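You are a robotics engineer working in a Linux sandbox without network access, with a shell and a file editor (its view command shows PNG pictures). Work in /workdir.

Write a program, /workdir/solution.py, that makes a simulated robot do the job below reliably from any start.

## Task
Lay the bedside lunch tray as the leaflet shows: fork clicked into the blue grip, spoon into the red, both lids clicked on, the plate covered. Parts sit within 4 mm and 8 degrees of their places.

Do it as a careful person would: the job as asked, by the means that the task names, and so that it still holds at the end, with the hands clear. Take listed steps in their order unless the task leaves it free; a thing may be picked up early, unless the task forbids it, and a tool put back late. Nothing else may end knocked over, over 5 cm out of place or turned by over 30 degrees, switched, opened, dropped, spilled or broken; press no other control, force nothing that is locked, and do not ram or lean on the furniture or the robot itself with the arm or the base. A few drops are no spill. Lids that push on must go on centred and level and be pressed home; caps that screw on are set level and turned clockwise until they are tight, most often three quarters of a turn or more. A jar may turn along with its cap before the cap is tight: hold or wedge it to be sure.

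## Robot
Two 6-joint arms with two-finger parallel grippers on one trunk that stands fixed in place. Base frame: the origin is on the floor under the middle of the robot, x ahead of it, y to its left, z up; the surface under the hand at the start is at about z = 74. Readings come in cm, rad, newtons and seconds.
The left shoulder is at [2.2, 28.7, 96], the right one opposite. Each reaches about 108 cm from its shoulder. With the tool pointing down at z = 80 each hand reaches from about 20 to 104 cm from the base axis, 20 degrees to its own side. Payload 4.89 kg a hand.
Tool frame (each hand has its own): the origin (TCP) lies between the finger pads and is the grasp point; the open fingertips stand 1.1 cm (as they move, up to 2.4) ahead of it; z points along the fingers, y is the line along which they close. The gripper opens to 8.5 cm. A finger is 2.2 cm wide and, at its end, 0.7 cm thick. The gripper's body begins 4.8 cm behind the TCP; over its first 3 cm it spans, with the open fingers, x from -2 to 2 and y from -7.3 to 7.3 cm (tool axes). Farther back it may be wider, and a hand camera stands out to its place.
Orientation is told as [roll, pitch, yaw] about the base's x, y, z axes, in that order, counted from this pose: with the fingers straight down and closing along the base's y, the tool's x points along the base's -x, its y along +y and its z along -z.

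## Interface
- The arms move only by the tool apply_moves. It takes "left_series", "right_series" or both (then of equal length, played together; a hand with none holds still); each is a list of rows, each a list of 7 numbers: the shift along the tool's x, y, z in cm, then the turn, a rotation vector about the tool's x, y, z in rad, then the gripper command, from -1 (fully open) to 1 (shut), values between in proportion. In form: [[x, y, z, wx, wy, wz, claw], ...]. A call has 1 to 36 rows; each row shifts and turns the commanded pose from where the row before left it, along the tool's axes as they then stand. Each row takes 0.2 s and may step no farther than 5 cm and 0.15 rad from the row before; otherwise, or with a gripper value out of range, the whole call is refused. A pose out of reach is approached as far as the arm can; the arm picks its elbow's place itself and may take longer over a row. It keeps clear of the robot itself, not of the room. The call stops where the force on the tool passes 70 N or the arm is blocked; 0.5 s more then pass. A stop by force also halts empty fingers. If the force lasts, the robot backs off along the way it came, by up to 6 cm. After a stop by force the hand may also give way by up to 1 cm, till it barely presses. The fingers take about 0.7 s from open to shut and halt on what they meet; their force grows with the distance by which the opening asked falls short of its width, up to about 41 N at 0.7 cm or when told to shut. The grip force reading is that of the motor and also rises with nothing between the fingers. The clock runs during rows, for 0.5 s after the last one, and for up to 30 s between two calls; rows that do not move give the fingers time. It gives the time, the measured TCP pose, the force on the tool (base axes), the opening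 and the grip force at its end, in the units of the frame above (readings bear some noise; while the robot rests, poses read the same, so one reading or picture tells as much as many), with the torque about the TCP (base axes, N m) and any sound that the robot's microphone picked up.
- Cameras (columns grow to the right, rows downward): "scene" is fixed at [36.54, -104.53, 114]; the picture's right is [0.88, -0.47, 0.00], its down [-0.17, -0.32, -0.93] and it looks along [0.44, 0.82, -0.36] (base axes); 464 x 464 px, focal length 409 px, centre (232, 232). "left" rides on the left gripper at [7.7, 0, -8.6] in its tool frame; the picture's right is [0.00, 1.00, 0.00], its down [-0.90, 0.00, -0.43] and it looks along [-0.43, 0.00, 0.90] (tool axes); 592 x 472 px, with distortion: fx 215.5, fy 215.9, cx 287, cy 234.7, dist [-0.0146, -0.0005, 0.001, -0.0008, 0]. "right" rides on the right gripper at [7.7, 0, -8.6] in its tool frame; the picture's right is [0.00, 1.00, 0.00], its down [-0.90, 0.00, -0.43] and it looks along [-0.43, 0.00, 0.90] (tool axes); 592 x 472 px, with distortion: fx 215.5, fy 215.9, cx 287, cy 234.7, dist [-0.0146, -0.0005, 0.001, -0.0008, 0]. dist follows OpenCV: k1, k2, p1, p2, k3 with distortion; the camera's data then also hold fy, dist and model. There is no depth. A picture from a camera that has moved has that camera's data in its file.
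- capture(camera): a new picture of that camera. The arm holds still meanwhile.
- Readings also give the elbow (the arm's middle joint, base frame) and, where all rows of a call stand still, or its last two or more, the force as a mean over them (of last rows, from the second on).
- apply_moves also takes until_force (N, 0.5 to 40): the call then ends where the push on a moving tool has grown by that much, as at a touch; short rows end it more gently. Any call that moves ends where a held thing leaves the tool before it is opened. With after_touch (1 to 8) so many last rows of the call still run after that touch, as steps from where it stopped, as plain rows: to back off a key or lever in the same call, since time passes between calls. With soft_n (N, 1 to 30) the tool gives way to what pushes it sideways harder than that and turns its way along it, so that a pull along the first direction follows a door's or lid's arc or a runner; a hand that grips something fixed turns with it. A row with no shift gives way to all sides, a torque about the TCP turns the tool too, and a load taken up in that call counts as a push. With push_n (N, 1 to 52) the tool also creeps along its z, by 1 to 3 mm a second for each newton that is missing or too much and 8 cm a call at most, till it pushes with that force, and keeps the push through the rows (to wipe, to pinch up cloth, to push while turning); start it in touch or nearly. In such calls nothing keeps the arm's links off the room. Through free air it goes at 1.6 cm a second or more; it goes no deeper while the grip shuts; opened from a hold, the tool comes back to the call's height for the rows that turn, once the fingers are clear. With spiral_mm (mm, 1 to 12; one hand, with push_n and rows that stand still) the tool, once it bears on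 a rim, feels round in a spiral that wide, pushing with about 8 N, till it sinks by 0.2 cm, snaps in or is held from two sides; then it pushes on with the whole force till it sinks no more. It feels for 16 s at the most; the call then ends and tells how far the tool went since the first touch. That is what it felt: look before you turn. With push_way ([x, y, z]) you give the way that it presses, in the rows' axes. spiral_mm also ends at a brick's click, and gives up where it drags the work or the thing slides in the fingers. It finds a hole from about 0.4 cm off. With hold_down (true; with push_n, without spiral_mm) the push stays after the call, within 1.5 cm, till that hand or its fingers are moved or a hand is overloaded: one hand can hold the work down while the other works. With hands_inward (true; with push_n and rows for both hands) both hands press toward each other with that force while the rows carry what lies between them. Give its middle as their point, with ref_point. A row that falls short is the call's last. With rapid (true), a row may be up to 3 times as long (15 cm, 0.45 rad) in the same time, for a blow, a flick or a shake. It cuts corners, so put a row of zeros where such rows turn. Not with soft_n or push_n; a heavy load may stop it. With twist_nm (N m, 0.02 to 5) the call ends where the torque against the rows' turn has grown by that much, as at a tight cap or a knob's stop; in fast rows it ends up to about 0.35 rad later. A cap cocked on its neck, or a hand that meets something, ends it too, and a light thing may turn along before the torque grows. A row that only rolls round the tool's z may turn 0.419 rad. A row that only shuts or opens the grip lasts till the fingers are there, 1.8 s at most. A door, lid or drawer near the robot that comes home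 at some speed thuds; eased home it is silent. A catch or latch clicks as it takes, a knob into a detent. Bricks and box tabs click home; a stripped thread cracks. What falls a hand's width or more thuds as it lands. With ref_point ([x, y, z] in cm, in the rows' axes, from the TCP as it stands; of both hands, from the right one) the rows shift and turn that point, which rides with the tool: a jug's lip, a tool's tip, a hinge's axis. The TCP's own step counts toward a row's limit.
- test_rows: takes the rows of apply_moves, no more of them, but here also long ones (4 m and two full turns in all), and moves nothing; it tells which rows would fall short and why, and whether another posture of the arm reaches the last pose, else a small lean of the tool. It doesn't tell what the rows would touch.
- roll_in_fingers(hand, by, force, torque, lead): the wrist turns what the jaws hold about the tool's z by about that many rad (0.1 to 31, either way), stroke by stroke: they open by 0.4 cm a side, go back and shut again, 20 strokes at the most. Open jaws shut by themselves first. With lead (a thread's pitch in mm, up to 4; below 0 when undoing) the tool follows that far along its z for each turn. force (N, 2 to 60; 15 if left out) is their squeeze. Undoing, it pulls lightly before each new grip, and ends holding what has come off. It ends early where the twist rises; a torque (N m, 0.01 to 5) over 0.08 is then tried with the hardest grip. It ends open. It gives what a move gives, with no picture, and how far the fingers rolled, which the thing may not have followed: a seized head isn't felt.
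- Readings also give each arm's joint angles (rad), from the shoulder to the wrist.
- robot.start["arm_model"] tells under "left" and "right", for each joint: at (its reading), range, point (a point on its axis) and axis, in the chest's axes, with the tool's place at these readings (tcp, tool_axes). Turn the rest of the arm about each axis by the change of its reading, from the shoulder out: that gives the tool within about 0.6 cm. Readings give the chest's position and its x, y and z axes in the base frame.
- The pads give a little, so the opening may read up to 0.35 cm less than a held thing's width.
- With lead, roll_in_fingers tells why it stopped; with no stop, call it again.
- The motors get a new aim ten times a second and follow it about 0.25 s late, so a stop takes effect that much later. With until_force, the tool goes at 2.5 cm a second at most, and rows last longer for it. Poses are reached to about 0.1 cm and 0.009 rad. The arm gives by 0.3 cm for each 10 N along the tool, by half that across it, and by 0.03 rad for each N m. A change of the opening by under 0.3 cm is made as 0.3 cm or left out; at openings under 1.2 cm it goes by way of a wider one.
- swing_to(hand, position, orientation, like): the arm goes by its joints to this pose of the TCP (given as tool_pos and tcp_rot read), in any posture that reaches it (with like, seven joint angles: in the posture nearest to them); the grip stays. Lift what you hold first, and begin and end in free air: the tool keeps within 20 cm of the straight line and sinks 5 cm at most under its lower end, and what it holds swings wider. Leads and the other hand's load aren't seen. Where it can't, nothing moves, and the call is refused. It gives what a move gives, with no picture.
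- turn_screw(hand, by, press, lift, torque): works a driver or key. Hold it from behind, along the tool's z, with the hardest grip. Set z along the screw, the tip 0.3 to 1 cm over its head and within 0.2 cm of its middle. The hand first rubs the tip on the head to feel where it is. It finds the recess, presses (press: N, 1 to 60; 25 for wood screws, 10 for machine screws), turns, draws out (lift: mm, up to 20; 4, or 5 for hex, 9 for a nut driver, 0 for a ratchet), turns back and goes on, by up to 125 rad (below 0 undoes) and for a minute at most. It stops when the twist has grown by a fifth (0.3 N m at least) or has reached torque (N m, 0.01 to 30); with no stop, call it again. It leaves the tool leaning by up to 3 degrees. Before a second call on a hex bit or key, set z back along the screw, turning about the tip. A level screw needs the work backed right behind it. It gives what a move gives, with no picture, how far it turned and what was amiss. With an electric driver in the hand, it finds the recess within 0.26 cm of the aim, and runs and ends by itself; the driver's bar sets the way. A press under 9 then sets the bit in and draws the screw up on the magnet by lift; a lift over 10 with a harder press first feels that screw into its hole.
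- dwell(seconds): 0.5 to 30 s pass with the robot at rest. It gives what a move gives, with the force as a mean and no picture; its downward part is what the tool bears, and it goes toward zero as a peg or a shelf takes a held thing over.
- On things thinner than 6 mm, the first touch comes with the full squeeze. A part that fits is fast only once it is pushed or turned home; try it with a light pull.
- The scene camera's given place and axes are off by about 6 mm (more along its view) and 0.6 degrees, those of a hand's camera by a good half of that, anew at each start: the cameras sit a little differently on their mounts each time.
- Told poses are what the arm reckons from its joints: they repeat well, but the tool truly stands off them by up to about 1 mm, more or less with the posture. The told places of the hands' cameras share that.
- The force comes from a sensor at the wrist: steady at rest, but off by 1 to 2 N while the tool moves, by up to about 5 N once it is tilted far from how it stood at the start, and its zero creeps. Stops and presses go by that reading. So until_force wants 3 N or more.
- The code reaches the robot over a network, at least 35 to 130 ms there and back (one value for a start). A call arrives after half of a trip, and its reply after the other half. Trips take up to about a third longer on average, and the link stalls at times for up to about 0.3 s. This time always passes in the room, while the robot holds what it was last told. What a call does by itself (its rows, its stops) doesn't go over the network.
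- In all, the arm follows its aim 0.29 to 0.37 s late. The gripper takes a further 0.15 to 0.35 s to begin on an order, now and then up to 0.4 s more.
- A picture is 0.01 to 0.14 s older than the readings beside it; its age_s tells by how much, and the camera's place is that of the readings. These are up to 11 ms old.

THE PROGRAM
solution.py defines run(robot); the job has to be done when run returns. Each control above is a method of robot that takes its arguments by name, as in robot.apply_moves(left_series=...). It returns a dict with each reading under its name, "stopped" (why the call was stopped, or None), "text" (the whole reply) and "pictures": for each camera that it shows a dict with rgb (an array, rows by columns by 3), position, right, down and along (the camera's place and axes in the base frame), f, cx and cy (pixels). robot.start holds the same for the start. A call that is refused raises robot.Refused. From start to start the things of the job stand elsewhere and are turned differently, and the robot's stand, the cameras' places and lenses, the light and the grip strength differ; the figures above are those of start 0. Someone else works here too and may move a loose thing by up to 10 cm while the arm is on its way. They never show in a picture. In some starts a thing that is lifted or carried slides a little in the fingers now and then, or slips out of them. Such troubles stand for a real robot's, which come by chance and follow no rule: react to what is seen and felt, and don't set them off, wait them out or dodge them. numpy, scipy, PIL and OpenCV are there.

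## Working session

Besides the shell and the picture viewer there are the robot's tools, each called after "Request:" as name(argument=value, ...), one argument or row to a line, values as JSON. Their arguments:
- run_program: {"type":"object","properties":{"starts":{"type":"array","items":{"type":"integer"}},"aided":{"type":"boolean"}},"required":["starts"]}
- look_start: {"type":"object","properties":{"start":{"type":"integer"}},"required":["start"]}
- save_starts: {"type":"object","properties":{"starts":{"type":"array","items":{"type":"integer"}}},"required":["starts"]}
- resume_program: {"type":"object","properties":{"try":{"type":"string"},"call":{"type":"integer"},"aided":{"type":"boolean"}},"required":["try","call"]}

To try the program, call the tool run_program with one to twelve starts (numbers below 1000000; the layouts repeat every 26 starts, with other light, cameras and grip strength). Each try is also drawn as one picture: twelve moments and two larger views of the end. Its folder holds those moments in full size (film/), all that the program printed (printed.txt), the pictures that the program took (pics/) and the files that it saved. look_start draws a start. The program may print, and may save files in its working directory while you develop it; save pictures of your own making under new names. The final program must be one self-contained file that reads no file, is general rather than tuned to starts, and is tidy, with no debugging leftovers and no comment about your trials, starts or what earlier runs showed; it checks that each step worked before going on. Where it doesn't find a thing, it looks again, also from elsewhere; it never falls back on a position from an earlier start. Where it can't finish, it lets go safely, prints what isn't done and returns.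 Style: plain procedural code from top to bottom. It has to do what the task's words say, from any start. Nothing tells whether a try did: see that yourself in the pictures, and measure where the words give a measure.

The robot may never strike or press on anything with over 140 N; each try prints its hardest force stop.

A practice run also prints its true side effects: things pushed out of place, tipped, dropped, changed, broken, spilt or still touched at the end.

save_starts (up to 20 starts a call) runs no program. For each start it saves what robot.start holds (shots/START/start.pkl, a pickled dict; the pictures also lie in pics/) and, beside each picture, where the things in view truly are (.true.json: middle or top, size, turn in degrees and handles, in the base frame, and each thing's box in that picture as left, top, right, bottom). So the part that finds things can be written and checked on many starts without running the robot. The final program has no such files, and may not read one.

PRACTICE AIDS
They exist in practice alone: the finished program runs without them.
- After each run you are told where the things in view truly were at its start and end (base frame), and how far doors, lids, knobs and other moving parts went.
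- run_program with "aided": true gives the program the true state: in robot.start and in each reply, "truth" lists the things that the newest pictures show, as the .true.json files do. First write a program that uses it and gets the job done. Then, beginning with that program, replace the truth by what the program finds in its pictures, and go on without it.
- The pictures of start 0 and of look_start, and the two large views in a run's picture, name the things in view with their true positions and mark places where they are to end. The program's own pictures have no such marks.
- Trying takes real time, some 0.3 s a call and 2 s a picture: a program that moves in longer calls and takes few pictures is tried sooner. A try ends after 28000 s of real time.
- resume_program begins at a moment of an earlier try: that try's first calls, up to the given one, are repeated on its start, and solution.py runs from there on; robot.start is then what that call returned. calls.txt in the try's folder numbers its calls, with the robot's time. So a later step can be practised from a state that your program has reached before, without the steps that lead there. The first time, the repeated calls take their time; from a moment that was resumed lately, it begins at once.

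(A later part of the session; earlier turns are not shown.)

```bash
cd /workdir; cat src/b_plan.py src/c_move.py
```

```text
# ---------------------------------------------------------------- planning

CELL, CORNER, CELLS = 0.2, np.array([20.0, -90.0]), np.array([620, 900])
MARGINS = np.array([0.0, 0.05, 0.2, 0.6, 1.0, 1.6, 2.4])
BALL = np.array([p for p in np.ndindex(3, 3, 3) if p != (1, 1, 1)]) - 1.0
BALL /= norm(BALL, axis=1, keepdims=True)


def tool(hand):
    """The measured pose of a hand's TCP."""
    reading = STATE["reading"]
    return pose(*reading[hand + "_tool_pos"], *np.degrees(reading[hand + "_tcp_rot"])[::-1]) @ DOWN


def opening(hand):
    return STATE["reading"][hand + "_grip_width"]


def arm(hand, tools):
    """Solve the arm for many tool poses: points along its links, spare reach and wrist roll."""
    side, base = SIDE[hand], STATE["shoulder"][hand]
    ahead = tools[:, :3, 2]
    wrist = tools[:, :3, 3] - 24.22 * ahead
    x, y = (wrist - base)[:, :2].T
    azimuth = np.arctan2(y, x) + side * np.arcsin(np.minimum(13.4 / np.hypot(x, y), 1))
    out = np.c_[np.cos(azimuth), np.sin(azimuth), 0 * azimuth]
    across = np.cross([0, 0, 1], out)
    axis = np.cross(ahead, across)
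    bend = norm(axis, axis=1)
    axis /= bend[:, None] + 1e-9
    knuckle = wrist - 10 * axis
    far, high = ((knuckle - base) * out).sum(1), knuckle[:, 2] - base[2]
    span = np.hypot(far, high)
    rise = np.arctan2(high, far) + np.arccos(np.clip((42.5 ** 2 + span ** 2 - 39.2 ** 2) / (85 * span), -1, 1))
    elbow = base + 42.5 * (np.cos(rise)[:, None] * out + np.sin(rise)[:, None] * [0, 0, 1])
    links = [wrist + k * ahead for k in (-3, 4, 9)] + [knuckle + k * axis for k in (-3, 5)]
    links += [knuckle + side * k * across for k in (6, 13)]
    links += [knuckle + side * 12.7 * across + k * (elbow - knuckle - side * 12.7 * across)
              for k in (0.15, 0.3, 0.45, 0.6, 0.8, 1.0)]
    roll = np.degrees(np.arctan2((axis * tools[:, :3, 1]).sum(1), -(axis * tools[:, :3, 0]).sum(1)))
    spare = np.min([81.7 - span, 12 * (bend - 0.35), 0.5 * (far - 21), 0.15 * (172 - np.abs(roll))], 0)
    return np.stack(links, 1), spare, roll


def arm_pieces(hand, frame):
    """A whole arm as convex pieces, with room for the robot's own collision check."""
    links = arm(hand, frame[None])[0][0]
    pieces = [place(frame, piece) for piece in hand_pieces(opening(hand))]
    return ([(piece[:, None] + 1.5 * BALL).reshape(-1, 3) for piece in pieces]
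            + [centre + 8.0 * BALL for centre in links])


def solids(skip):
    return [place(frame, piece) for name, frame in WORLD.items() if name not in skip for piece in SOLIDS[name]]


def terrain(pieces):
    """Height maps of the table with these pieces on it, widened by each of the margins."""
    heights = np.full(CELLS, TABLE, np.float32)
    for piece in sorted(pieces, key=lambda points: points[:, 2].max()):
        cells = np.round((piece[:, 1::-1] - CORNER[::-1]) / CELL).astype(np.int32)
        cv2.fillConvexPoly(heights, cv2.convexHull(cells), float(piece[:, 2].max()))
    sizes = 2 * np.round(MARGINS[1:] / CELL).astype(int) + 1
    return np.stack([cv2.dilate(heights, cv2.getStructuringElement(cv2.MORPH_ELLIPSE, (size, size)))
                     for size in sizes])


def relief(hand, skip=(), extra=()):
    """Height maps of all that stands in this hand's way."""
    return terrain(solids(skip) + arm_pieces(OTHER[hand], tool(OTHER[hand])) + list(extra))


def headroom(maps, points):
    """Least height of each set of points over each of the maps."""
    cells = np.clip(np.round((points[..., :2] - CORNER) / CELL).astype(int), 0, CELLS - 1)
    return (points[..., 2] - maps[:, cells[..., 0], cells[..., 1]]).min(-1)


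def arm_points(links):
    return (links[:, :, None] + 5.0 * BALL[BALL[:, 2] <= 0]).reshape(len(links), -1, 3)


def strain(hand, tools, width, maps):
    """Cost of standing at each tool pose; infinite if out of reach or touching anything."""
    links, spare, _ = arm(hand, tools)
    cost = np.full(len(tools), np.inf)
    ok = (spare > 0.6) & (tools[:, 2, 2] < -0.4)
    if ok.any():
        pieces = hand_pieces(width)
        fingers, body, limb = (
            MARGINS[(headroom(maps, points) > least).sum(0)] for points, least in (
                (place(tools[ok], np.concatenate(pieces[:2])), 0.05),
                (place(tools[ok], np.concatenate(pieces[2:])), 0.35), (arm_points(links[ok]), 1.5)))
        cost[ok] = np.where((fingers > 0) & (body > 0.5) & (limb > 1.5),
                            0.8 / (fingers + 0.1) + 1.5 / (body + 0.05) + 1.5 / spare[ok], np.inf)
    return cost


def backed_off(tools, share=1.0):
    """The pose from which the hand looks at its target and starts its approach."""
    return pose(z=4.0 * share) @ tools @ pose(z=-3.5 * share)


def approach_strain(hand, tools, width, maps):
    cost = strain(hand, tools, width, maps)
    for share in (0.4, 1.0):
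        ok = np.isfinite(cost)
        cost[ok] += 0.2 * strain(hand, backed_off(tools[ok], share), width, maps)
    return cost


def blend(start, end, shares, winding, delay):
    """Poses between two poses. They turn about the vertical all the way, but tip only after the delay."""
    x, y, z, w = Rotation.from_matrix(end[:3, :3] @ start[:3, :3].T).as_quat()
    turn = (np.degrees(2 * np.arctan2(z, w)) + 180) % 360 - 180 + 360 * winding
    tip = Rotation.from_matrix((pose(yaw=-turn) @ end)[:3, :3] @ start[:3, :3].T).as_rotvec()
    tips = Rotation.from_rotvec(np.outer(np.maximum(shares - delay, 0) / (1 - delay), tip))
    turns = Rotation.from_rotvec(np.outer(shares, [0, 0, np.radians(turn)]))
    frames = np.tile(np.eye(4), (len(shares), 1, 1))
    frames[:, :3, :3] = (turns * tips).as_matrix() @ start[:3, :3]
    frames[:, :3, 3] = start[:3, 3] + np.outer(shares, end[:3, 3] - start[:3, 3])
    return frames


def courses(hand, start, end, delay):
    """Straight and bowed ways between two poses, the straight one first; heights are left for later."""
    shares = np.linspace(0, 1, 51)
    across = np.cross((end - start)[:3, 3], [0, 0, 1]) + 1e-6
    home = (STATE["shoulder"][hand] - (start + end)[:3, 3] / 2) * [1, 1, 0]
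    bows = [size * home / norm(home) for size in (0, 6, 14, 24)]
    bows += [size * across / norm(across) * [1, 1, 0] for size in (4, -4, 9, -9, 15, -15, 22, -22)]
    for winding in (0, 1, -1):
        straight = blend(start, end, shares, winding, delay)
        for shape in (shares, shares ** 2, 1 - (1 - shares) ** 2):
            for bow in bows:
                frames = straight.copy()
                frames[:, :3, 3] += np.outer(np.sin(np.pi * shape), bow)
                yield frames


def route(hand, start, end, width, maps, load=(), delay=0.0):
    """Poses that lead from start to end clear of everything; None if there is no way.

    An empty hand goes high. A load is kept over the table, and goes round things rather than over them.
    """
    cloud = np.concatenate(hand_pieces(width) + list(load))
    ends = np.array([start, end])
    least_spare = min(0.2, arm(hand, ends)[1].min() - 0.1)
    best_path, best_cost = None, np.inf
    for frames in courses(hand, start, end, delay):
        links, _, roll = arm(hand, frames)
        if np.abs(np.diff(roll)).max() > 90:
            continue
        swing = np.arccos(np.clip((frames[1:, :3, :3] * frames[:-1, :3, :3]).sum((1, 2)) / 2 - 0.5, -1, 1))
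        steps = np.r_[0, norm(np.diff(frames[:, :2, 3], axis=0), axis=1) + 5 * swing]
        gone = np.cumsum(steps)
        points = np.concatenate([place(frames, cloud), arm_points(links)], 1)
        needed = maximum_filter1d(frames[:, 2, 3] + 2.2 - headroom(maps[-2:-1], points)[0], 3)
        needed[[0, -1]] = np.maximum(needed[[0, -1]], ends[:, 2, 3])
        if not load:
            cruise = np.minimum(TABLE + 16, np.minimum(start[2, 3] + gone, end[2, 3] + gone[-1] - gone))
            needed = np.max([needed, cruise, frames[:, 2, 3]], 0)
        frames[:, 2, 3] = (needed - 0.8 * np.abs(gone - gone[:, None])).max(1)
        path = np.concatenate([start[None], frames, end[None]])
        cost = gone[-1] + np.abs(np.diff(path[:, 2, 3])).sum()
        if load:
            fall = place(frames, np.concatenate(load))[..., 2].min(1) - TABLE
            inside = np.r_[ends[:, :2, 3], WORLD["tray"][:2, 3] + [(-8, -45), (25, 45)]]
            astray = norm(frames[:, :2, 3] - np.clip(frames[:, :2, 3], inside.min(0), inside.max(0)), axis=1)
            cost += steps @ ((fall / 3) ** 2 + 4 * astray)
        if cost < best_cost and arm(hand, frames)[1].min() > least_spare:
            best_path, best_cost = path, cost
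            if not load and needed.max() < max(TABLE + 24, ends[:, 2, 3].max() + 1):
                break
    if best_path is None and delay:
        return route(hand, start, end, width, maps, load)
    return best_path


def grasp_poses(spec, lean, out, along):
    """Tool poses, in the part's frame, that put the pads on the part; one for each spin."""
    slant = np.radians(min(abs(lean), 80))
    depth = min(spec["depth"], (spec["height"] - spec["floor"] - 1.1 * np.sin(slant)) / np.cos(slant))
    grasp = pose(0, out, spec["height"], pitch=lean) @ DOWN @ pose(z=depth - tip_ahead(spec["width"]))
    return [pose(*along, yaw=spin) @ grasp for spin in spec["spins"]]


def reach_in(hand, name, tools, pads, width, maps):
    """For each of many grasps: how much higher the fingers have to stay, and what it costs."""
    fingers = place(tools, np.concatenate(hand_pieces(width)[:2] + hand_pieces(GRASPS[name]["width"])[:2]))
    shy = np.maximum(0.08 - headroom(maps[:1], fingers)[0], 0)
    bite = pads[:, 2] - fingers[..., 2].min(1) - shy
    tools = twist(np.outer(shy, (0, 0, 1, 0, 0, 0))) @ tools
    cost = approach_strain(hand, tools, width, maps) + 4 * (1 + tools[:, 2, 2]) + 2 * shy + 30 * np.maximum(-bite, 0)
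    return shy, np.where((shy == 0) | (bite > (-0.15 if name in FLAT else 0.2)), cost, np.inf)


def plan(name, start, goal):
    """Choose a hand and a grasp that suit both ends of a transfer; rather not one that was tried before.

    Gives (hand, grasp in the part's frame, how much deeper the fingers may feel their way,
    the goal turned to suit the grasp), or None.
    """
    spec = GRASPS[name]
    spins = np.array(spec["spins"])
    count, turns = len(spins), spins - spins[:, None]
    options = [(lean, out, along) for lean in range(-spec["lean"], spec["lean"] + 1, 10)
               for out in {spec["out"], -spec["out"]} for along in [(0, 0, 0)] + ALONG.get(name, [])]
    grasps = np.array([grasp_poses(spec, *option) for option in options]).reshape(-1, 4, 4)
    offside = np.repeat([norm(along) for _, _, along in options], count)
    pads = np.repeat([np.add(along, (0, 0, spec["height"])) for _, _, along in options], count, 0)
    takes, puts = start @ grasps, goal @ grasps
    jaw_axes = [tools[:, :3, 1].reshape(-1, count, 3) for tools in (takes, puts)]
    swing = np.arccos(np.clip(jaw_axes[0] @ jaw_axes[1].transpose(0, 2, 1), -1, 1))
    stale = sum(4 / (1 + norm((takes - tried) * (2, 2, 2, 1), axis=(1, 2)) ** 2) for tried in STATE["tried"])
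    choices = []
    for hand in SIDE:
        maps = relief(hand, skip=[name])
        shy_here, here = reach_in(hand, name, takes, place(start, pads), spec["gap"], maps)
        shy_there, there = reach_in(hand, name, puts, place(goal, pads), spec["width"] + 0.8, maps)
        here += stale + offside + 2 * np.maximum(takes[:, 2, 0], 0)
        there += 4 * np.abs(puts[:, 2, 1])
        costs = here.reshape(-1, count, 1) + there.reshape(-1, 1, count) + 0.15 * swing
        costs = np.where(turns % spec["period"] == 0, costs, np.inf).reshape(-1, count)
        for k in np.argsort(costs.min(1))[:8]:
            spin = costs[k].argmin()
            end = goal @ pose(yaw=turns[k % count, spin])
            shy = shy_there[k - k % count + spin]
            if shy > shy_here[k] + 0.1:
                grasp, deeper = pose(*shy * end[2, :3]) @ grasps[k], 0.0
            else:
                grasp, deeper = pose(*shy_here[k] * start[2, :3]) @ grasps[k], min(shy_here[k], 0.3)
            choices.append((costs[k, spin], hand, grasp, deeper, end, maps))
    for cost, hand, grasp, deeper, end, maps in sorted(choices, key=lambda choice: choice[0]):
        load = [place(inv(grasp), piece) for piece in SOLIDS[name]]
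        if cost < np.inf and route(hand, start @ grasp, end @ grasp, spec["width"], maps, load) is not None:
            return hand, grasp, deeper, end
    return None

# ------------------------------------------------------------------ motion

def send(hand, rows, **options):
    """Play rows of (shift, turn) on one hand, keep the reading and see that nothing was lost."""
    series = [[float(value) for value in row] + [STATE["claw"][hand]] for row in rows]
    try:
        reading = STATE["reading"] = STATE["robot"].apply_moves(**{hand + "_series": series}, **options)
    except STATE["robot"].Refused as refusal:
        raise RuntimeError("a move was refused: %s" % refusal)
    STATE["clicks"] += "snap" in str(reading.get("heard"))
    for holder, (name, in_tool) in list(HELD.items()):
        WORLD[name] = tool(holder) @ in_tool
        if opening(holder) < 0.4 * GRASPS[name]["width"] or reading[holder + "_grip_force"] < 2:
            del HELD[holder]
            raise RuntimeError("the %s fell from the fingers" % name)
    return reading["stopped"]


def follow(hand, path, step=3.5, **options):
    """Move through the poses of a path, in rows of at most step cm; give the reason of a stop."""
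    legs = np.array([untwist(inv(a) @ b) for a, b in zip(path, path[1:])])
    marks = np.r_[0, np.cumsum(np.maximum(norm(legs[:, :3], axis=1) / step,
                                          norm(legs[:, 3:], axis=1) / 0.12) + 1e-6)]
    frames = []
    for mark in np.linspace(0, marks[-1], int(marks[-1]) + 2):
        leg = min(np.searchsorted(marks, mark, "right"), len(legs)) - 1
        frames.append(path[leg] @ twist(legs[leg] * (mark - marks[leg]) / (marks[leg + 1] - marks[leg])))
    rows = [untwist(inv(a) @ b) for a, b in zip(frames, frames[1:])]
    if not options:
        rows.append(np.zeros(6))
    for first in range(0, len(rows), 36):
        stopped = send(hand, rows[first:first + 36], **options)
        if stopped:
            return stopped
    if not options and norm(STATE["reading"][hand + "_wrist_force"]) > 14:
        return "the hand presses on something"
    return None


def move(hand, end, step=2.0, **options):
    """Go straight to a pose. Leaving a thing that was only pressed may read as its loss; that is no stop."""
    stopped = follow(hand, [tool(hand), end], step, **options)
    if stopped and "left the tool" in stopped:
        stopped = follow(hand, [tool(hand), end], step, **options)
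    return stopped


def settle(hand, end):
    """Move to a pose through free air and work off what the arm falls short of it."""
    for _ in range(3):
        error = untwist(inv(tool(hand)) @ end)
        if norm(error[:3]) < 0.06 and norm(error[3:]) < 0.008:
            return
        if move(hand, end):
            raise RuntimeError("the %s hand was stopped" % hand)
    if distance(tool(hand), end) > 0.5:
        raise RuntimeError("the %s hand does not get to its place" % hand)


def travel(hand, end):
    """Go to a pose past whatever stands between. A grip, which could roll away, stays upright till near the end."""
    name, in_tool = HELD.get(hand, (None, None))
    load = [place(in_tool, piece) for piece in SOLIDS.get(name, ())]
    for _ in range(2):
        path = route(hand, tool(hand), end, opening(hand), relief(hand, skip=[name]), load, 0.65 * (name in CRADLES))
        if path is None:
            raise RuntimeError("no free way for the %s hand" % hand)
        stopped = follow(hand, path, 2.0 if name else 4.0)
        if not stopped and distance(tool(hand), end) < 3:
            return
        if "left the tool" not in str(stopped):
            break
    raise RuntimeError("the %s hand was stopped on its way" % hand)


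def jaws(hand, width):
    """Ask for an opening and wait till the fingers stand."""
    claw = float(np.clip(1 - width / 4.25, -1, 1))
    if claw != STATE["claw"][hand]:
        STATE["claw"][hand] = claw
        send(hand, np.zeros((2, 6)))


def park(hand):
    """Take a hand to its own side, high and out of the other's way."""
    end = pose(46, 50 * SIDE[hand], 103) @ DOWN
    if distance(tool(hand), end) > 2:
        travel(hand, end)


def begin(robot):
    for table in (STATE, WORLD, HELD, LAID):
        table.clear()
    start = robot.start
    STATE.update(robot=robot, reading=start, clicks=0, tried=[], claw={}, shoulder={}, mount={})
    for hand in SIDE:
        STATE["claw"][hand] = -1.0
        STATE["mount"][hand] = np.eye(4)
        STATE["shoulder"][hand] = np.add(start["chest position"], start["arm_model"][hand]["point"][0])


CAMERA = np.array([[0, -0.9027, -0.4303, 7.685], [1, 0, 0, 0], [0, -0.4303, 0.9027, -8.566], [0, 0, 0, 1]])


def viewpoint(target, away, yaw, lean):
    """Tool pose whose camera has the target in the free part of its picture, that far away."""
    sight = CAMERA[:3, 3] + away * np.array([-0.14, 0, 0.99])
    return pose(*target, yaw, lean) @ DOWN @ pose(*-sight)
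```

```bash
cd /workdir; cat src/d_see.py
```

```text
# ------------------------------------------------------------------ vision

def chain(*corners):
    return np.array(corners, float)


def mirrored(z, *half):
    """A closed flat outline from its right half."""
    points = np.array([(x, y, z) for x, y in half], float)
    return np.r_[points, points[::-1] * [-1, 1, 1], points[:1]]


def around(radius, z, x=0.0, y=0.0):
    return ring(radius, z, x, y)[:48:8]


# Edges that show from any side above, besides a thing's silhouette.
LINES = {
    "tray": [chain((x, -11.5, 1.72), (x, 11.5, 1.72)) for x in (-20, -19.67, 19.67, 20)]
    + [chain((a, s * y, 1.72), (b, s * y, 1.72))
       for a, b, s in ((-17.5, 17.5, 1), (-17.5, -3, -1), (12, 17.5, -1)) for y in (13.67, 14)],
    "leaflet": [place(LEAN, line) for line in (
        chain((-21, 0, 29.7), (-21, 0, 0), (21, 0, 0), (21, 0, 29.7), (-21, 0, 29.7)),
        chain((7, 0, 2), (16.7, 0, 2), (16.7, 0, 8.7), (7, 0, 8.7), (7, 0, 2)))],
    "rest": [chain((4.2, 2.5, 0.6), (4.2, -5.2, 0.6)), chain((-4.2, 2.5, 0.6), (-4.2, -5.2, 0.6)),
             chain((-4.2, -5.3, 1.4), (4.2, -5.3, 1.4))]
    + [chain((x, -6.1, 1.6), (x, 1.7, 1.6)) for x in (-3.02, -1.98, 1.98, 3.02)],
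    "blue grip": [ring(1.27, 10), ring(0.62, 10)],
    "red grip": [ring(1.27, 10), ring(0.62, 10)],
    "fork": [mirrored(0.2, (0.3, -6.6), (0.52, -6.0), (0.52, 1.5), (1.27, 2.9), (1.27, 4.0))]
    + [chain((x + s, 4.2, 0.3), (x + s, 7.2, 0.6)) for x in (-1.08, -0.36, 0.36, 1.08) for s in (-0.12, 0.12)],
    "spoon": [mirrored(0.2, (0.52, 1.3), (0.52, -6.0), (0.3, -6.6))[:-1], ring(1.68, 0.3) * [1, 1.55, 1] + [0, 4.0, 0]],
    "pot": [ring(2.6, 4.42)],
    "cup": [ring(2.0, 3.02), ring(1.68, 3.02)],
    "card": [chain((-3, y, 5), (3, y, 5)) for y in (-0.2, 0.2)] + [chain((x, 0, 1.3), (x, 0, 5)) for x in (-3, 3)],
    "plate": [ring(8.25, 3.17), ring(7.85, 3.2)] + [ring(2.33, 1.3, x, y) for x, y in MOUNDS],
    "cover": [ring(8.8, 0.7)],
    "bowl": [ring(4.17, 4.7), ring(3.81, 4.7)],
    "bowl lid": [ring(4.5, 0.7)],
    "holder": [ring(2.86, 5.0), ring(2.55, 5.0)]
    + [chain((3.1 * s, y, 4.5), (5.6 * s, y, 4.5)) for s in (1, -1) for y in (-0.4, 0.4)],
    "beaker": [ring(2.42, 9.17), ring(2.11, 9.17)],
    "spout lid": [ring(2.8, 0.9), ring(0.52, 3.35, y=-2.0) * [1, 0.76, 1], ring(1.0, 1.3, y=-2.0) * [1, 0.76, 1]],
}
# Which of those lines are true edges; the others only stand in for the silhouette in a first search.
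RIMS = {"card": slice(2), "cover": slice(0), "bowl lid": slice(0), "plate": slice(2), "spout lid": slice(1, 2)}
RIDGES = [ring(radius, 1.2, x, y) for x, y, radius in RINGS.values()]
# Edges that run on past the ends of cutlery belong to something else, and count against it.
BEYOND = [chain((x, a, 0.2), (x, b, 0.2)) for x in (-0.52, 0.52) for a, b in ((-12, -7.5), (8, 12.5))]

# Hue and its leeway in degrees, least and most saturation.
COLOURS = {"red": (-6, 14, 0.55, 1), "maroon": (-10, 20, 0.17, 0.6), "orange": (30, 9, 0.42, 1),
           "yellow": (52, 10, 0.4, 1), "green": (76, 20, 0.22, 1), "blue": (223, 10, 0.42, 1),
           "tan": (32, 7, 0.2, 0.42), "brown": (26, 6, 0.35, 0.65), "pale": (0, 180, 0, 0.29)}
SPINE = chain(*((0, 0, z) for z in (0.4, 2.5, 5, 7.5, 9.3)))

# Points of each thing that show a known colour.
SPOTS = {
    "tray": {"tan": block((-17, 17), (-11, 11), (FLOOR, FLOOR))[::71]},
    "leaflet": {"pale": place(LEAN, block((-20, 20), (0, 0), (1, 28))[::211]),
                "maroon": place(LEAN, chain((-7.3, 0, 6), (9.3, 0, 4.4), (15.5, 0, 3.5), (-18, 0, 14.4), (-0.4, 0, 14.2)))},
    "rest": {"brown": chain(*((0, y, 0.6) for y in (-4.7, -2, 1, 3))),
             "pale": chain(*((x, y, 1.6) for x in (-2.5, 2.5) for y in (-4, -1, 3, 4.5)))},
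    "blue grip": {"blue": SPINE},
    "red grip": {"red": SPINE},
    "fork": {"pale": chain(*((0, y, 0.2) for y in (-5, -3, -1, 1, 3)))},
    "spoon": {"pale": chain(*((0, y, 0.2) for y in (-5, -3, -1, 1, 3)))},
    "pot": {"orange": np.r_[around(1.6, 3.2), around(1.6, 0.8)]},
    "cup": {"pale": around(1.2, 2.0)},
    "card": {"yellow": chain(*((x, 0, z) for x in (-2.3, 0, 2.3) for z in (0.3, 2, 4.6)))},
    "plate": {"red": around(7.2, 2.0), "green": around(1, 2, *MOUNDS[0]), "orange": around(1, 2, *MOUNDS[1])},
    "cover": {"maroon": np.r_[around(7.5, 1.8), around(3.5, 2.5)]},
    "bowl": {"green": around(1.4, 3.3), "pale": around(4.0, 4.7)},
    "bowl lid": {"maroon": around(3.4, 1.0)},
    "holder": {"blue": np.r_[around(2.0, 3.5), [(x, 0, 4.4) for x in (-5.3, -4, 4, 5.3)]]},
    "beaker": {"pale": SPINE},
    "spout lid": {"blue": around(2.0, 1.0)},
}


def photograph(hand):
    """Take a picture with a hand's camera and prepare it for matching."""
    picture = STATE["robot"].capture(camera=hand)["pictures"][hand]
    told = pose(*picture["position"])
    told[:3, :3] = np.c_[picture["right"], picture["down"], picture["along"]]
    rgb = picture["rgb"][:380].astype(np.float32)
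    red, green, blue = cv2.split(rgb)
    tone = cv2.merge([(red + green + blue) / 3, red - blue, 1.2 * green - 0.6 * (red + blue)])
    smooth = cv2.GaussianBlur(tone, (0, 0), 0.8)
    dx, dy = (cv2.Sobel(smooth, -1, a, 1 - a, scale=0.125) / (smooth[..., :1] + 40) for a in (1, 0))
    power = (dx * dx + dy * dy).sum(2)
    noise = float(np.sqrt(np.median(power)))
    grain = np.dstack([(dx * dx - dy * dy).sum(2), 2 * (dx * dy).sum(2)]) / (power + (2 * noise + 0.01) ** 2)[..., None]
    nominal = tool(hand) @ CAMERA
    hands = [place(tool(side), piece) for side in SIDE for piece in hand_pieces(opening(side))[:5 if side == hand else 7]]
    return {"hand": hand, "hands": hands,
            "camera": nominal @ twist(untwist(inv(nominal) @ told) / 2),
            "focal": np.array([picture["f"], picture["fy"]]), "middle": np.array([picture["cx"], picture["cy"]]) - 0.5,
            "lens": picture["dist"], "tone": tone, "grain": grain, "noise": noise,
            "hsv": cv2.cvtColor(cv2.GaussianBlur(rgb, (0, 0), 1) / 255, cv2.COLOR_RGB2HSV).astype(np.float16)}


def camera_of(view):
    return view["camera"] @ STATE["mount"][view["hand"]]


def project(view, points, camera=None):
    """Pixels of base-frame points; points behind or far beside the camera fall outside the picture."""
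    camera = camera_of(view) if camera is None else camera
    local = (points - camera[:3, 3]) @ camera[:3, :3]
    depth = np.maximum(local[..., 2], 0.05)
    x, y = local[..., 0] / depth, local[..., 1] / depth
    k1, k2, p1, p2, k3 = view["lens"]
    square = np.minimum(x * x + y * y, 5)
    gain = 1 + square * (k1 + square * (k2 + square * k3)) + 2 * np.clip(p1 * y + p2 * x, -0.1, 0.1)
    return np.stack([x * gain + p2 * square, y * gain + p1 * square], -1) * view["focal"] + view["middle"]


def lookup(image, pixels):
    """Values of an image at pixels; its border stands for all that lies outside."""
    columns = np.clip(pixels[..., 0] + 0.5, 0, image.shape[1] - 1).astype(int)
    return image[np.clip(pixels[..., 1] + 0.5, 0, image.shape[0] - 1).astype(int), columns]


def screen(view, name):
    """For each pixel, the height below which a point of this thing may be hidden there."""
    pieces = [(piece, np.inf) for piece in view["hands"]]
    if name not in [part for part, _ in HELD.values()]:
        slack = {"tray": 0.3, "fork": -1.0, "spoon": -1.0}
        pieces += [(piece, piece[:, 2].max() - slack.get(other, 0.8)) for other, frame in WORLD.items()
                   if other != name for piece in (place(frame, piece) for piece in SOLIDS[other])]
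    camera = camera_of(view)
    image = np.zeros(view["tone"].shape[:2], np.float32)
    for piece, top in sorted(pieces, key=lambda pair: pair[1]):
        piece = piece[(piece - camera[:3, 3]) @ camera[:3, 2] > 0.5]
        if len(piece):
            hull = cv2.convexHull(np.round(project(view, piece)).astype(np.int32))
            cv2.fillConvexPoly(image, hull, float(min(top, 1e3)))
    image[[0, -1]] = image[:, [0, -1]] = 1e3
    return cv2.dilate(image, np.ones((5, 5)))


def sample(lines, spacing):
    """Evenly spaced points on polylines, and a second point just ahead of each."""
    pairs = []
    for line in lines:
        marks = np.r_[0, np.cumsum(norm(np.diff(line, axis=0), axis=1))]
        count = max(2, int(marks[-1] / spacing))
        at = (np.arange(count) + 0.5) * marks[-1] / count + np.array([[0], [0.01]])
        pairs.append(np.stack([np.interp(at, marks, line[:, axis]) for axis in range(3)], -1))
    return np.concatenate(pairs, 1)


def spacing_for(name, count):
    return sum(norm(np.diff(line, axis=0), axis=1).sum() for line in LINES[name]) / count


def outline(name, frame, view):
    """The edges of a thing as this view should show them, as polylines in its own frame."""
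    if name in ("tray", "leaflet", "rest", "fork", "spoon"):
        return LINES[name]
    eye = (inv(frame) @ camera_of(view))[2, 3]
    lines = [line for line in LINES[name][RIMS.get(name, slice(None))] if eye > line[0, 2] + 1]
    for piece in SOLIDS[name][:1 if name == "holder" else None]:
        hull = cv2.convexHull(project(view, place(frame, piece)).astype(np.float32), returnPoints=False)[:, 0]
        lines = lines + [piece[np.r_[hull, hull[0]]]]
    return lines


def tint(view, colour, pixels):
    """How much some pixels look like a colour, from 0 to 1; glare may be any colour."""
    usual, leeway, least, most = COLOURS[colour]
    hue, saturation, value = np.moveaxis(lookup(view["hsv"], pixels).astype(np.float32), -1, 0)
    off = np.abs((hue - usual + 180) % 360 - 180) - leeway
    alike = 1 - np.maximum(off / 8, np.maximum(least - saturation, saturation - most) / 0.15)
    return np.clip(alike, 0.55 * ((value > 0.9) & (saturation < 0.25)), 1)


def colour_score(name, views, screens, frames):
    """Share of a thing's spots that show their colour, for each of many poses."""
    shares = []
    for colour, spots in SPOTS[name].items():
        points = place(frames, spots)
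        total, seen = 0.0, 0.0
        for view, hidden in zip(views, screens):
            pixels = project(view, points)
            free = lookup(hidden, pixels) < points[..., 2]
            total, seen = total + (tint(view, colour, pixels) * free).sum(1), seen + free.sum(1)
        shares.append((total + 0.3) / (seen + 1))
    return np.mean(shares, 0)


def likeness(name, views, screens, frames, slack, rough=False):
    """Score many like poses by the colours and by the grain along the edges, to within slack cm."""
    colour = colour_score(name, views, screens, frames)
    keep = colour > max(0.33, 0.6 * colour.max())
    likely = frames[colour.argmax()]
    against = sample(BEYOND, 1.5) if name in CUTLERY and rough else np.zeros((2, 0, 3))
    total, seen = 0.0, 0.0
    for view, hidden in zip(views, screens):
        lines = LINES[name] if rough else outline(name, likely, view)
        model = sample(lines + (RIDGES if name == "tray" else []), spacing_for(name, 32))
        weights = np.r_[np.ones(model.shape[1]), np.full(against.shape[1], -1.6)]
        points = place(frames[keep, None], np.concatenate([model, against], 1))
        pixels = project(view, points)
        dx, dy = np.moveaxis(pixels[:, 1] - pixels[:, 0], -1, 0)
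        blur = np.clip(round(220 * slack / (camera_of(view)[2, 3] - likely[2, 3] + 3)) / 2, 0.5, 5)
        if view.get("blurred", (0,))[0] != blur:
            view["blurred"] = blur, cv2.GaussianBlur(view["grain"], (0, 0), blur)
        edge = lookup(view["blurred"][1], pixels[:, 0])
        edge = ((dy * dy - dx * dx) * edge[..., 0] - 2 * dx * dy * edge[..., 1]) / (dx * dx + dy * dy + 1e-12)
        free = lookup(hidden, pixels[:, 0]) < points[:, 0, :, 2]
        total, seen = total + (np.where(weights > 0, edge, np.maximum(edge, 0)) * free) @ weights, seen + free[:, weights > 0].sum(1)
    colour[keep] *= total / (seen + 12)
    return colour * keep


def scan(name, views, screens, frames, radius, step, count):
    """Shift each of the poses over a grid; give so many separate fits, best first."""
    line = np.arange(-int(radius / step), int(radius / step) + 1) * step
    shifts = twist(np.stack(np.meshgrid(line, line, 0, 0, 0, 0), -1).reshape(-1, 6))
    scores = np.array([likeness(name, views, screens, shifts @ frame, step, frame[2, 2] > 0.9) for frame in frames])
    for frame, score in zip(frames, scores):
        for other in WORLD.keys() - {name, "tray", "rest", "stand"}:
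            score[norm((shifts[:, :3, 3] + frame[:3, 3] - WORLD[other][:3, 3]) * [1, 1, 4], axis=1) < 1.5] = 0
    axes = np.array(frames)[:, :3, 1 if name in CUTLERY else 2]
    fits = []
    while len(fits) < count and scores.max() > 0:
        which, where = np.unravel_index(scores.argmax(), scores.shape)
        fits.append(shifts[where] @ frames[which])
        scores[np.ix_(axes @ axes[which] > 0.85, norm(shifts[:, :2, 3] - shifts[where, :2, 3], axis=1) < 1.5)] = 0
    return fits


def centred(name, frame):
    """Axes through a thing's middle along which its pose is varied: its own for cutlery, else the base's."""
    return frame @ pose(*middle(name)) if name in CUTLERY else pose(*middle(name, frame))


def hunt(name, views, screens, frame, spread, pivot=None):
    """Try many poses round this one, ever nearer to the best so far."""
    trials = np.random.default_rng(0).normal(size=(100 * np.count_nonzero(spread), 6)) * spread
    trials[0] = 0
    for share in (1, 0.7, 0.5, 0.35, 0.2):
        about = centred(name, frame) if pivot is None else pivot
        frames = about @ twist(share * trials) @ inv(about) @ frame
        frame = frames[likeness(name, views, screens, frames, 0.5 * share).argmax()]
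    return frame


def match(name, view, hidden, frame, model, window, ridge):
    """Find the picture's edge (or bright ridge) nearest to each model point, across its line.

    An edge counts for little unless one side shows the thing's colour.
    Gives the visible points, the pixels found, the normals there, weights and offsets in pixels.
    """
    points = place(frame, model)
    pixels, ahead = project(view, points)
    free = lookup(hidden, pixels) < points[0, :, 2]
    points, pixels, along = points[0, free], pixels[free], (ahead - pixels)[free]
    along /= norm(along, axis=1, keepdims=True) + 1e-12
    across = along[:, ::-1] * [1, -1]
    camera = camera_of(view)
    scale = view["focal"][0] / ((points - camera[:3, 3]) @ camera[:3, 2])
    stretch = np.maximum(scale / 10, 1) if ridge else np.ones(len(points))
    steps = np.arange(-24, 25) * 0.5
    offsets = steps * stretch[:, None]
    grid = (pixels[:, None, None] + offsets[..., None, None] * across[:, None, None]
            + np.arange(-2, 3)[:, None] * along[:, None, None]).astype(np.float32)
    if len(points) == 0:
        return model[0, free], pixels, across, scale, scale
    profile = cv2.remap(view["tone"], grid.reshape(len(points), -1, 2), None, cv2.INTER_LINEAR)
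    profile = profile.reshape(len(points), len(steps), 5, 3).mean(2)
    if ridge:
        strength = -12 * gaussian_filter1d(np.log(profile[..., 0] + 10), 2.6, order=2, mode="nearest")
    else:
        strength = 2 * norm(gaussian_filter1d(profile, 1.5, 1, order=1, mode="nearest"), axis=2)
        strength /= profile[:, 16:33, :1].mean(1) + 40
    left, middle, right = strength[:, :-2], strength[:, 1:-1], strength[:, 2:]
    peaks = (middle > left) & (middle >= right) & (lookup(hidden, grid[:, 1:-1, 2]) < points[:, 2:])
    spots = offsets[:, 1:-1] + 0.25 * stretch[:, None] * (left - right) / np.minimum(left - 2 * middle + right, -1e-9)
    weights = peaks * np.maximum(middle, 0) ** 2 / (middle ** 2 + (1.5 * view["noise"] + 0.012) ** 2)
    own = np.max([tint(view, colour, grid[:, 1:-1, 2]) for colour in SPOTS[name]], 0)
    weights *= 0.25 + 0.75 * maximum_filter1d(own, 11)
    reach = np.maximum(window * scale, 1.0)[:, None]
    best = np.arange(len(points)), np.argmax(weights * np.abs(middle) ** 0.3 * np.exp(-0.5 * (spots / reach) ** 2), 1)
    weights = weights[best] * (np.abs(spots[best]) < 3 * reach[:, 0])
    found = np.where(weights > 0, spots[best], 0)
    return model[0, free], pixels + found[:, None] * across, across, weights, found


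def polish(name, views, screens, frame, spread, pivot=None, mount_spread=(0,) * 6, windows=(0.35, 0.2, 0.1, 0.05)):
    """Fit a pose to the edges; give it with the share of its visible edges that were found.

    spread says how far it may be off (shift, turn) along the pivot's axes; mount_spread
    says the same of the cameras, whose mounts are then fitted too.
    """
    pivot = centred(name, frame) if pivot is None else pivot
    spread = np.r_[spread, mount_spread, mount_spread].astype(float)
    free = np.flatnonzero(spread)
    mounts, change = dict(STATE["mount"]), np.zeros(18)

    def changed(values):
        return (pivot @ twist(values[:6]) @ inv(pivot) @ frame,
                {hand: mounts[hand] @ twist(values[6 + 6 * k:12 + 6 * k]) for k, hand in enumerate(SIDE)})

    def misfit(values):
        trial, trial_mounts = changed(values)
        return np.concatenate([
            ((project(view, place(trial, points), view["camera"] @ trial_mounts[view["hand"]]) - found) * across).sum(1)
            for view, (points, found, across, _, _) in matches])

    for window in windows:
        current, STATE["mount"] = changed(change)
        matches = []
        for view, hidden in zip(views, screens):
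            model = sample(outline(name, current, view), spacing_for(name, 140 if name == "tray" else 50))
            matches.append((view, match(name, view, hidden, current, model, window, False)))
            if name == "tray":
                matches.append((view, match(name, view, hidden, current, sample(RIDGES, 0.6), window, True)))
        weights = np.concatenate([found[3] for _, found in matches])
        for _ in range(3):
            errors = misfit(change)
            slopes = np.stack([misfit(change + 1e-4 * np.eye(18)[k]) - errors for k in free], 1) / 1e-4
            trust = weights / (1 + (errors / (0.5 + 6 * window)) ** 2)
            change[free] -= np.linalg.solve((slopes.T * trust) @ slopes + np.diag(spread[free] ** -2),
                                            (slopes.T * trust) @ errors + change[free] / spread[free] ** 2)
    current, STATE["mount"] = changed(change)
    return current, (weights * np.exp(-0.5 * misfit(change) ** 2)).sum() / (len(weights) + 10)


TURNS = {"tray": range(0, 360, 4), "leaflet": range(-110, -69, 4), "fork": range(0, 360, 6), "spoon": range(0, 360, 6),
         "rest": range(0, 360, 10), "card": range(-180, 0, 10), "plate": range(0, 360, 20), "holder": range(0, 180, 10),
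         "spout lid": range(0, 360, 15)}


def resting(name, frame):
    """How far the pose of a thing may be off, if it rests at the height and tilt that it is known to have."""
    return 0.5, 0.5, 0, 0, 0, 0.12 if name in TURNS or frame[2, 2] < 0.9 else 0


def fit(name, views, frame, spread, **options):
    """Fit a pose to pictures; give it with a grade from 0 to 1."""
    screens = [screen(view, name) for view in views]
    frame, edges = polish(name, views, screens, frame, spread, **options)
    return frame, edges * (0.7 + 0.3 * colour_score(name, views, screens, frame[None])[0])


def plausibility(name, frame, maps):
    """Less than 1 for a pose in which a thing would float in the air or stick in something else."""
    points = place(frame, np.concatenate(SOLIDS[name]))
    buried = (headroom(maps[:1], points[:, None]) < -0.6).mean()
    return (1 - 0.6 * min(buried, 0.5)) * (0.7 if headroom(maps[2:3], points[None]) > 0.5 else 1)


def find(name, views, frames, radius, step, spread=None, count=5):
    """Search round the given poses; give the best pose and a grade from 0 to 1."""
    screens = [screen(view, name) for view in views]
    results = []
    for rough in scan(name, views, screens, frames, radius, step, count):
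        freedom = spread or resting(name, rough)
        results.append(fit(name, views, hunt(name, views, screens, rough, freedom), freedom))
    maps = terrain(solids([name]))
    return max(results, key=lambda result: result[1] * plausibility(name, result[0], maps), default=(frames[0], 0.0))


def best(results):
    return max(results, key=lambda result: result[1])
```

```bash
cd /workdir; sed -n 1,330p src/e_task.py
```

```text
# ----------------------------------------------------------------- looking

FOUND, SURE = 0.33, 0.48  # grades of a fit
LOOSE = ("leaflet", "plate", "cover", "holder", "bowl", "bowl lid", "spout lid", "blue grip", "red grip",
         "pot", "card", "beaker", "cup", "rest", "spoon", "fork")
FOOT = {"card": 0.8, "fork": 1.4, "spoon": 1.4}
TOPPLING = ("blue grip", "red grip", "card", "beaker", "cup", "pot", "holder")
OVERVIEW = ((68, 42, 0, 0), (88, 38, 0, -12), (86, 10, 0, -12), (68, 8, 0, 0))
SECOND_LOOK = ((58, 55, -30, -20), (76, 58, 0, -15), (78, 24, 0, -25), (56, 16, 0, -15))
ROUND_ABOUT = ((0, -25), (-75, -25), (75, -25), (0, 25), (-140, -20), (0, 0), (-35, -35), (35, -35), (0, -45))
WIDE = (0.8, 0.6, 0.4, 0.25, 0.15, 0.1, 0.05)

# Parts whose outline is the same end for end: dark and light points that tell, and the turn that swaps the ends.
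HOLE = ring(0.25, 10), ring(0.95, 10), pose(z=10, roll=180)
MARKS = {"blue grip": HOLE, "red grip": HOLE,
         "card": (block((-2.2, 2.2), (0, 0), (3.6, 4.1)), block((-2.2, 2.2), (0, 0), (0.9, 1.4)), pose(z=5, pitch=180))}


def overview(stations=OVERVIEW):
    """Photograph the whole table from high above, each hand its own half."""
    views = []
    for hand, side in SIDE.items():
        park(OTHER[hand])
        for x, y, yaw, lean in stations:
            travel(hand, pose(x, y * side, 107, yaw * side, lean) @ DOWN)
            views.append(photograph(hand))
    park("right")
    return views


def look_at(hand, target, away, stations, count=4):
    """Photograph a point from the first few of the stations (yaw, lean) that the hand can take."""
    views = []
    park(OTHER[hand])
    maps = relief(hand)
    for yaw, lean in stations:
        end = viewpoint(target, away, yaw * SIDE[hand], lean)
        if (len(views) < count and np.isfinite(strain(hand, end[None], opening(hand), maps)[0])
                and route(hand, tool(hand), end, opening(hand), maps) is not None):
            travel(hand, end)
            views.append(photograph(hand))
    return views


def look_round(target, away):
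    """Photograph a point from several sides, with the nearer hand."""
    hand = "left" if target[1] > 0 else "right"
    park(OTHER[hand])
    jaws(hand, 8.5)
    return look_at(hand, target, away, ROUND_ABOUT)


def note(name, frame):
    """Keep a thing's pose; what lies on the tray goes with the tray, and a standing card has its stand."""
    if name == "tray":
        for part in LAID:
            WORLD[part] = frame @ inv(WORLD["tray"]) @ WORLD[part]
    elif name == "card" and frame[2, 2] > 0.99 and np.abs((inv(WORLD["tray"]) @ frame)[:2, 3] / (20, 14)).max() > 1:
        WORLD["stand"] = frame @ pose(z=-FOOT["card"])
    WORLD[name] = frame


def postures(name):
    """The ways in which a thing can come to rest at the origin."""
    ways = [pose(yaw=yaw) for yaw in TURNS.get(name, (0,))]
    if name in TOPPLING:
        flat = pose(z=SOLIDS[name][0][:, 1].max(), roll=90) @ pose(*-middle(name))
        ways += [pose(yaw=yaw) @ flat for yaw in range(0, 180 if name in MARKS else 360, 12)]
    return ways


def calibrate(views, tray):
    """Fit the tray and, with it, how the cameras sit on their mounts."""
    return fit("tray", views, tray, (2, 2, 0, 0, 0, 0.1), mount_spread=(0.5,) * 3 + (0.01,) * 3, windows=WIDE)


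def find_tray(views):
    """Search the middle of the table for the tray; give a rough pose."""
    screens = [screen(view, "tray") for view in views]
    for rough in scan("tray", views, screens, [pose(72, 0, TABLE, yaw) for yaw in range(0, 360, 10)], 28, 1.3, 1):
        ways = [rough @ pose(yaw=yaw + flip) for yaw in range(-6, 7, 2) for flip in (0, 180)]
        for closer in scan("tray", views, screens, ways, 2, 0.4, 1):
            return closer
    raise RuntimeError("the tray is not found")


def find_set_out(name, views):
    """Search the whole table for a thing that stands as it was set out; give its pose and the grade."""
    turns, z = TURNS.get(name, (0,)), TABLE + FOOT.get(name, 0)
    if name == "leaflet":
        return find(name, views, [pose(102, 0, z, yaw) for yaw in turns], 30, 1.0)
    if name in CUTLERY and "rest" in WORLD:
        return find(name, views, [WORLD["rest"] @ pose(z=FOOT[name], yaw=yaw) for yaw in range(-12, 13, 4)], 4, 0.3)
    return best(find(name, views, [pose(79, y, z, yaw) for yaw in turns], 37, 0.7) for y in (-35, 35))


def survey():
    """Find the tray and every loose thing, and calibrate both cameras on the tray."""
    views = []
    WORLD.clear()
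    for stations in (OVERVIEW, SECOND_LOOK):
        views += overview(stations)
        tray, grade = calibrate(views, find_tray(views))
        if grade > FOUND:
            note("tray", tray)
            for name in [name for name in LOOSE if name not in WORLD]:
                frame, grade = find_set_out(name, views)
                if grade > FOUND:
                    note(name, frame)
            if WORLD.keys() >= set(LOOSE):
                break
    if "tray" not in WORLD:
        raise RuntimeError("the tray is not found")
    close = [view for hand in ("right", "left") for view in
             look_at(hand, WORLD["tray"][:3, 3], 24, ((-60, -20), (0, -5), (110, -5), (-130, -10)))]
    note("tray", calibrate(views + close, WORLD["tray"])[0])
    for name in WORLD.keys() & set(LOOSE):
        note(name, fit(name, views, WORLD[name], resting(name, WORLD[name]), windows=WIDE)[0])


def right_way_round(name, views, frame):
    """Turn a pose end for end if the part's dark mark shows at the other end."""
    dark, light, swap = MARKS[name]
    votes = []
    for way in (frame, frame @ swap):
        votes.append(0.0)
        for view in views:
            points = [place(way, dark), place(way, light)]
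            sight = camera_of(view)[:3, 3] - points[0][0]
            facing = abs(sight @ way[:3, 1]) if name == "card" else sight @ way[:3, 2]
            free = lookup(screen(view, name), project(view, points[0])) < points[0][:, 2]
            if facing > 0.25 * norm(sight) and free.all():
                low, high = (lookup(view["tone"][..., 0], project(view, part)).mean() + 10 for part in points)
                votes[-1] += np.log(high / low) - 0.1
    return frame if votes[0] >= votes[1] else frame @ swap


def loosely(name):
    """How far a rough pose may be off if nothing is known of how the thing lies."""
    return (0.4, 0.8, 0.4, 0.12, 0.05, 0.08) if name in CUTLERY else (0.6, 0.6, 0.6, 0.15, 0.15, 0.15)


def find_fallen(name, views, last):
    """Search round a part's last known pose, however it lies there; a near fit counts for more."""
    x, y = place(last, np.concatenate(SOLIDS[name])).mean(0)[:2]
    frames = [pose(x, y, TABLE + z) @ way for z in (0.1, 0.8, 1.6, 2.6, 4.0) for way in postures(name)]
    near = best([find(name, views, frames, 5, 0.45, loosely(name), 12), find(name, views, [last], 3, 0.5, loosely(name))])
    far = near if near[1] > 0.65 else find(name, views, frames, 13, 0.6, loosely(name), 20)
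    return far if far[1] > 1.12 * near[1] else near


def search(name):
    """Find a part that is not where it was: near that place, however it lies, or else anywhere."""
    last = WORLD.pop(name, None)
    frame, grade = None, 0.0
    if last is not None:
        x, y = middle(name, last)[:2]
        frame, grade = find_fallen(name, look_round((x, y, TABLE + 2), 28), last)
    if grade < SURE:
        views = overview()
        frame, grade = best([(frame, grade)] + [
            find(name, views, [pose(79, y, TABLE + z) @ way for way in postures(name)], 37, 0.7, loosely(name))
            for y in (-35, 35) for z in (0, FOOT.get(name, FLOOR))])
    if grade > FOUND - 0.07:
        WORLD[name] = frame
        views = look_round(middle(name, frame), 20)
        frame, grade = find(name, views, [frame @ pose(yaw=yaw) for yaw in twirls(name)], 1.5, 0.3, loosely(name))
    if grade < FOUND:
        WORLD.pop(name, None)
        raise RuntimeError("the %s is not found" % name)
    if name in MARKS and abs(frame[2, 2]) < 0.8:
        frame = right_way_round(name, views, frame)
    note(name, pose(*frame[:3, 3], heading(frame)) if frame[2, 2] > np.cos(np.radians(3)) else frame)


def twirls(name):
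    """Turns about a part's own axis that leave its outline much the same."""
    return TURNS[name] if name in ("plate", "holder", "spout lid") else (0,)


def recheck(name, view):
    """Correct a resting part's pose from a close picture; give how far it was off, in cm."""
    before = WORLD[name]
    frame, grade = fit(name, [view], before, resting(name, before))
    other, other_grade = find(name, [view], [before @ pose(yaw=yaw) for yaw in twirls(name)], 2.5, 0.3)
    if other_grade > 1.05 * grade:
        frame, grade = other, other_grade
    if grade < FOUND:
        raise RuntimeError("the %s is not where it was" % name)
    note(name, frame)
    return apart(before, frame)


def recheck_load(hand):
    """See how the held part sits in the fingers, and whether it has slid; give the picture."""
    view = photograph(hand)
    name = HELD[hand][0]
    pads, deep = tool(hand) @ pose(z=1.5), name not in CUTLERY
    frame, grade = fit(name, [view], WORLD[name], (0.15, 0.05, 0, 0.02 * deep, 0.03 * deep, 0.03), pivot=pads)
    slid = hunt(name, [view], [screen(view, name)], WORLD[name], (0.9, 0, 0.9 * deep, 0, 0.15 * deep, 0), pads)
    slid, slid_grade = fit(name, [view], slid, (0.15, 0.05, 0.15 * deep, 0.02 * deep, 0.03 * deep, 0.03), pivot=pads)
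    if slid_grade > 1.1 * grade and apart(frame, slid) > 0.7:
        frame, grade = slid, slid_grade
    if grade > FOUND:
        HELD[hand] = name, inv(tool(hand)) @ frame
        WORLD[name] = frame
    return view


def covered(name):
    """Tell whether the part that goes on this one is there."""
    return any(base == name and part in WORLD and distance(WORLD[part], WORLD[name] @ local) < 3
               for part, (base, local, _) in STEPS.items() if base != "tray")


def gone(name, view):
    """Tell whether a picture that should show a thing plainly does not."""
    points = place(WORLD[name], sample(LINES[name], spacing_for(name, 40))[0])
    plain = (lookup(screen(view, name), project(view, points)) < points[:, 2]).mean() > (0.35 if name == "tray" else 0.7)
    return (plain and distance(camera_of(view), WORLD[name]) < 48
            and fit(name, [view], WORLD[name], resting(name, WORLD[name]))[1] < FOUND - 0.07)


def watch(view, target):
    """Find again whatever has left its place, by this picture; tell whether anything had."""
    names = [name for name in WORLD.keys() - {target, "rest", "stand"} if not covered(name) and gone(name, view)]
    for name in names:
        if name == "leaflet":
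            frame, grade = find_set_out(name, overview())
            WORLD[name] = frame if grade > FOUND else WORLD[name]
        elif name == "tray" or name in LAID:
            inspect()
        else:
            search(name)
    return bool(names)


def goal_of(name):
    """Where a part belongs: on what carries it, but turned as the tray is. The loose cover splits the difference."""
    base, local, _ = STEPS[name]
    if base == "tray":
        return WORLD[base] @ local
    error = inv(WORLD[base]) @ goal_of(base)
    return WORLD[base] @ pose(*error[:2, 3] / 2 * (name == "cover"), yaw=heading(error)) @ local


def misplaced(name):
    """How far a part lies from its place, as a share of the 4 mm and 8 degrees that are allowed."""
    error = inv(goal_of(name)) @ WORLD[name]
    shift = middle(name, WORLD[name]) - middle(name, goal_of(name))
    if name in CRADLES and not covered(name):
        shift -= np.clip(shift @ WORLD[name][:3, 2], -0.3, 0.6) * WORLD[name][:3, 2]
    period = GRASPS[name]["period"]
    turn = abs((heading(error) + period / 2) % period - period / 2) if period > 10 else 0
    return max(norm(shift * [1, 1, 0.7]) / 0.4, turn / 8, angle(error[:3, 2], (0, 0, 1)) / 8)


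def inspect():
    """Measure the tray again and see that what was laid on it is still in place."""
    views = look_round(WORLD["tray"][:3, 3], 27)
    tray, grade = fit("tray", views, WORLD["tray"], (0.5, 0.5, 0, 0, 0, 0.03), windows=WIDE)
    if grade < SURE:
        note("tray", find_tray(overview()))
        views = look_round(WORLD["tray"][:3, 3], 27)
        tray, grade = fit("tray", views, WORLD["tray"], (1, 1, 0, 0, 0, 0.05), windows=WIDE)
    note("tray", tray)
    for name in [name for name in LAID if not covered(name)]:
        frame, grade = fit(name, views, WORLD[name], resting(name, WORLD[name]))
        WORLD[name] = frame if grade > FOUND else WORLD[name]
        if name not in CUTLERY + tuple(LIDS) and (grade < FOUND or misplaced(name) > 1):
            LAID.remove(name)


# ---------------------------------------------------------------- handling

NUDGES = ((0, 0), (0, 0), (0, 0.14), (0, -0.14), (0.2, 0), (-0.2, 0), (0, 0.28), (0, -0.28),
          (0.25, 0.25), (-0.25, -0.25), (0.25, -0.25), (-0.25, 0.25), (0, 0))


def take(name, goal):
    """Grasp a part so that it can go to a goal; give the hand, and the goal turned to suit the grasp."""
    spec = GRASPS[name]
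    watched = 0
    for _ in range(7):
        choice = plan(name, WORLD[name], goal())
        if choice is None:
            raise RuntimeError("no hand can take the %s to its place" % name)
        hand, grasp, deeper, end = choice
        park(OTHER[hand])
        if watched == 0:
            watched = 1
            views = look_at(hand, (WORLD[name] + end)[:3, 3] / 2, 36, ((0, 0), (0, -20), (-40, -30)), 1)
            if any(watch(view, name) for view in views):
                continue
        jaws(hand, spec["gap"])
        travel(hand, backed_off(WORLD[name] @ grasp))
        if recheck(name, photograph(hand)) > 0.8:
            continue
        settle(hand, backed_off(WORLD[name] @ grasp, 0.8))
        view = photograph(hand)
        if recheck(name, view) > 0.25:
            continue
        if watched < 3 and watch(view, name):
            watched += 1
            continue
        aim = pose(z=-deeper) @ WORLD[name] @ grasp
        STATE["tried"].append(aim)
        if not move(hand, aim, 0.6, until_force=4):
            settle(hand, aim)
        if distance(tool(hand), aim) < 0.3 + 1.3 * deeper:
            jaws(hand, spec["squeeze"])
            if (abs(opening(hand) - spec["width"]) < min(0.5, 0.6 * spec["width"])
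                    and STATE["reading"][hand + "_grip_force"] > 2):
                in_tool = inv(grasp)
                in_tool[2, 3] = (inv(tool(hand)) @ WORLD[name])[2, 3]
                HELD[hand] = name, in_tool
                STATE["origin"] = WORLD[name] = tool(hand) @ in_tool
                return hand, end
            jaws(hand, spec["gap"])
        move(hand, backed_off(tool(hand)))
        break
    raise RuntimeError("the %s could not be grasped" % name)


def lift(hand):
    move(hand, pose(z=2.5) @ tool(hand), 1.0)
    recheck_load(hand)
```

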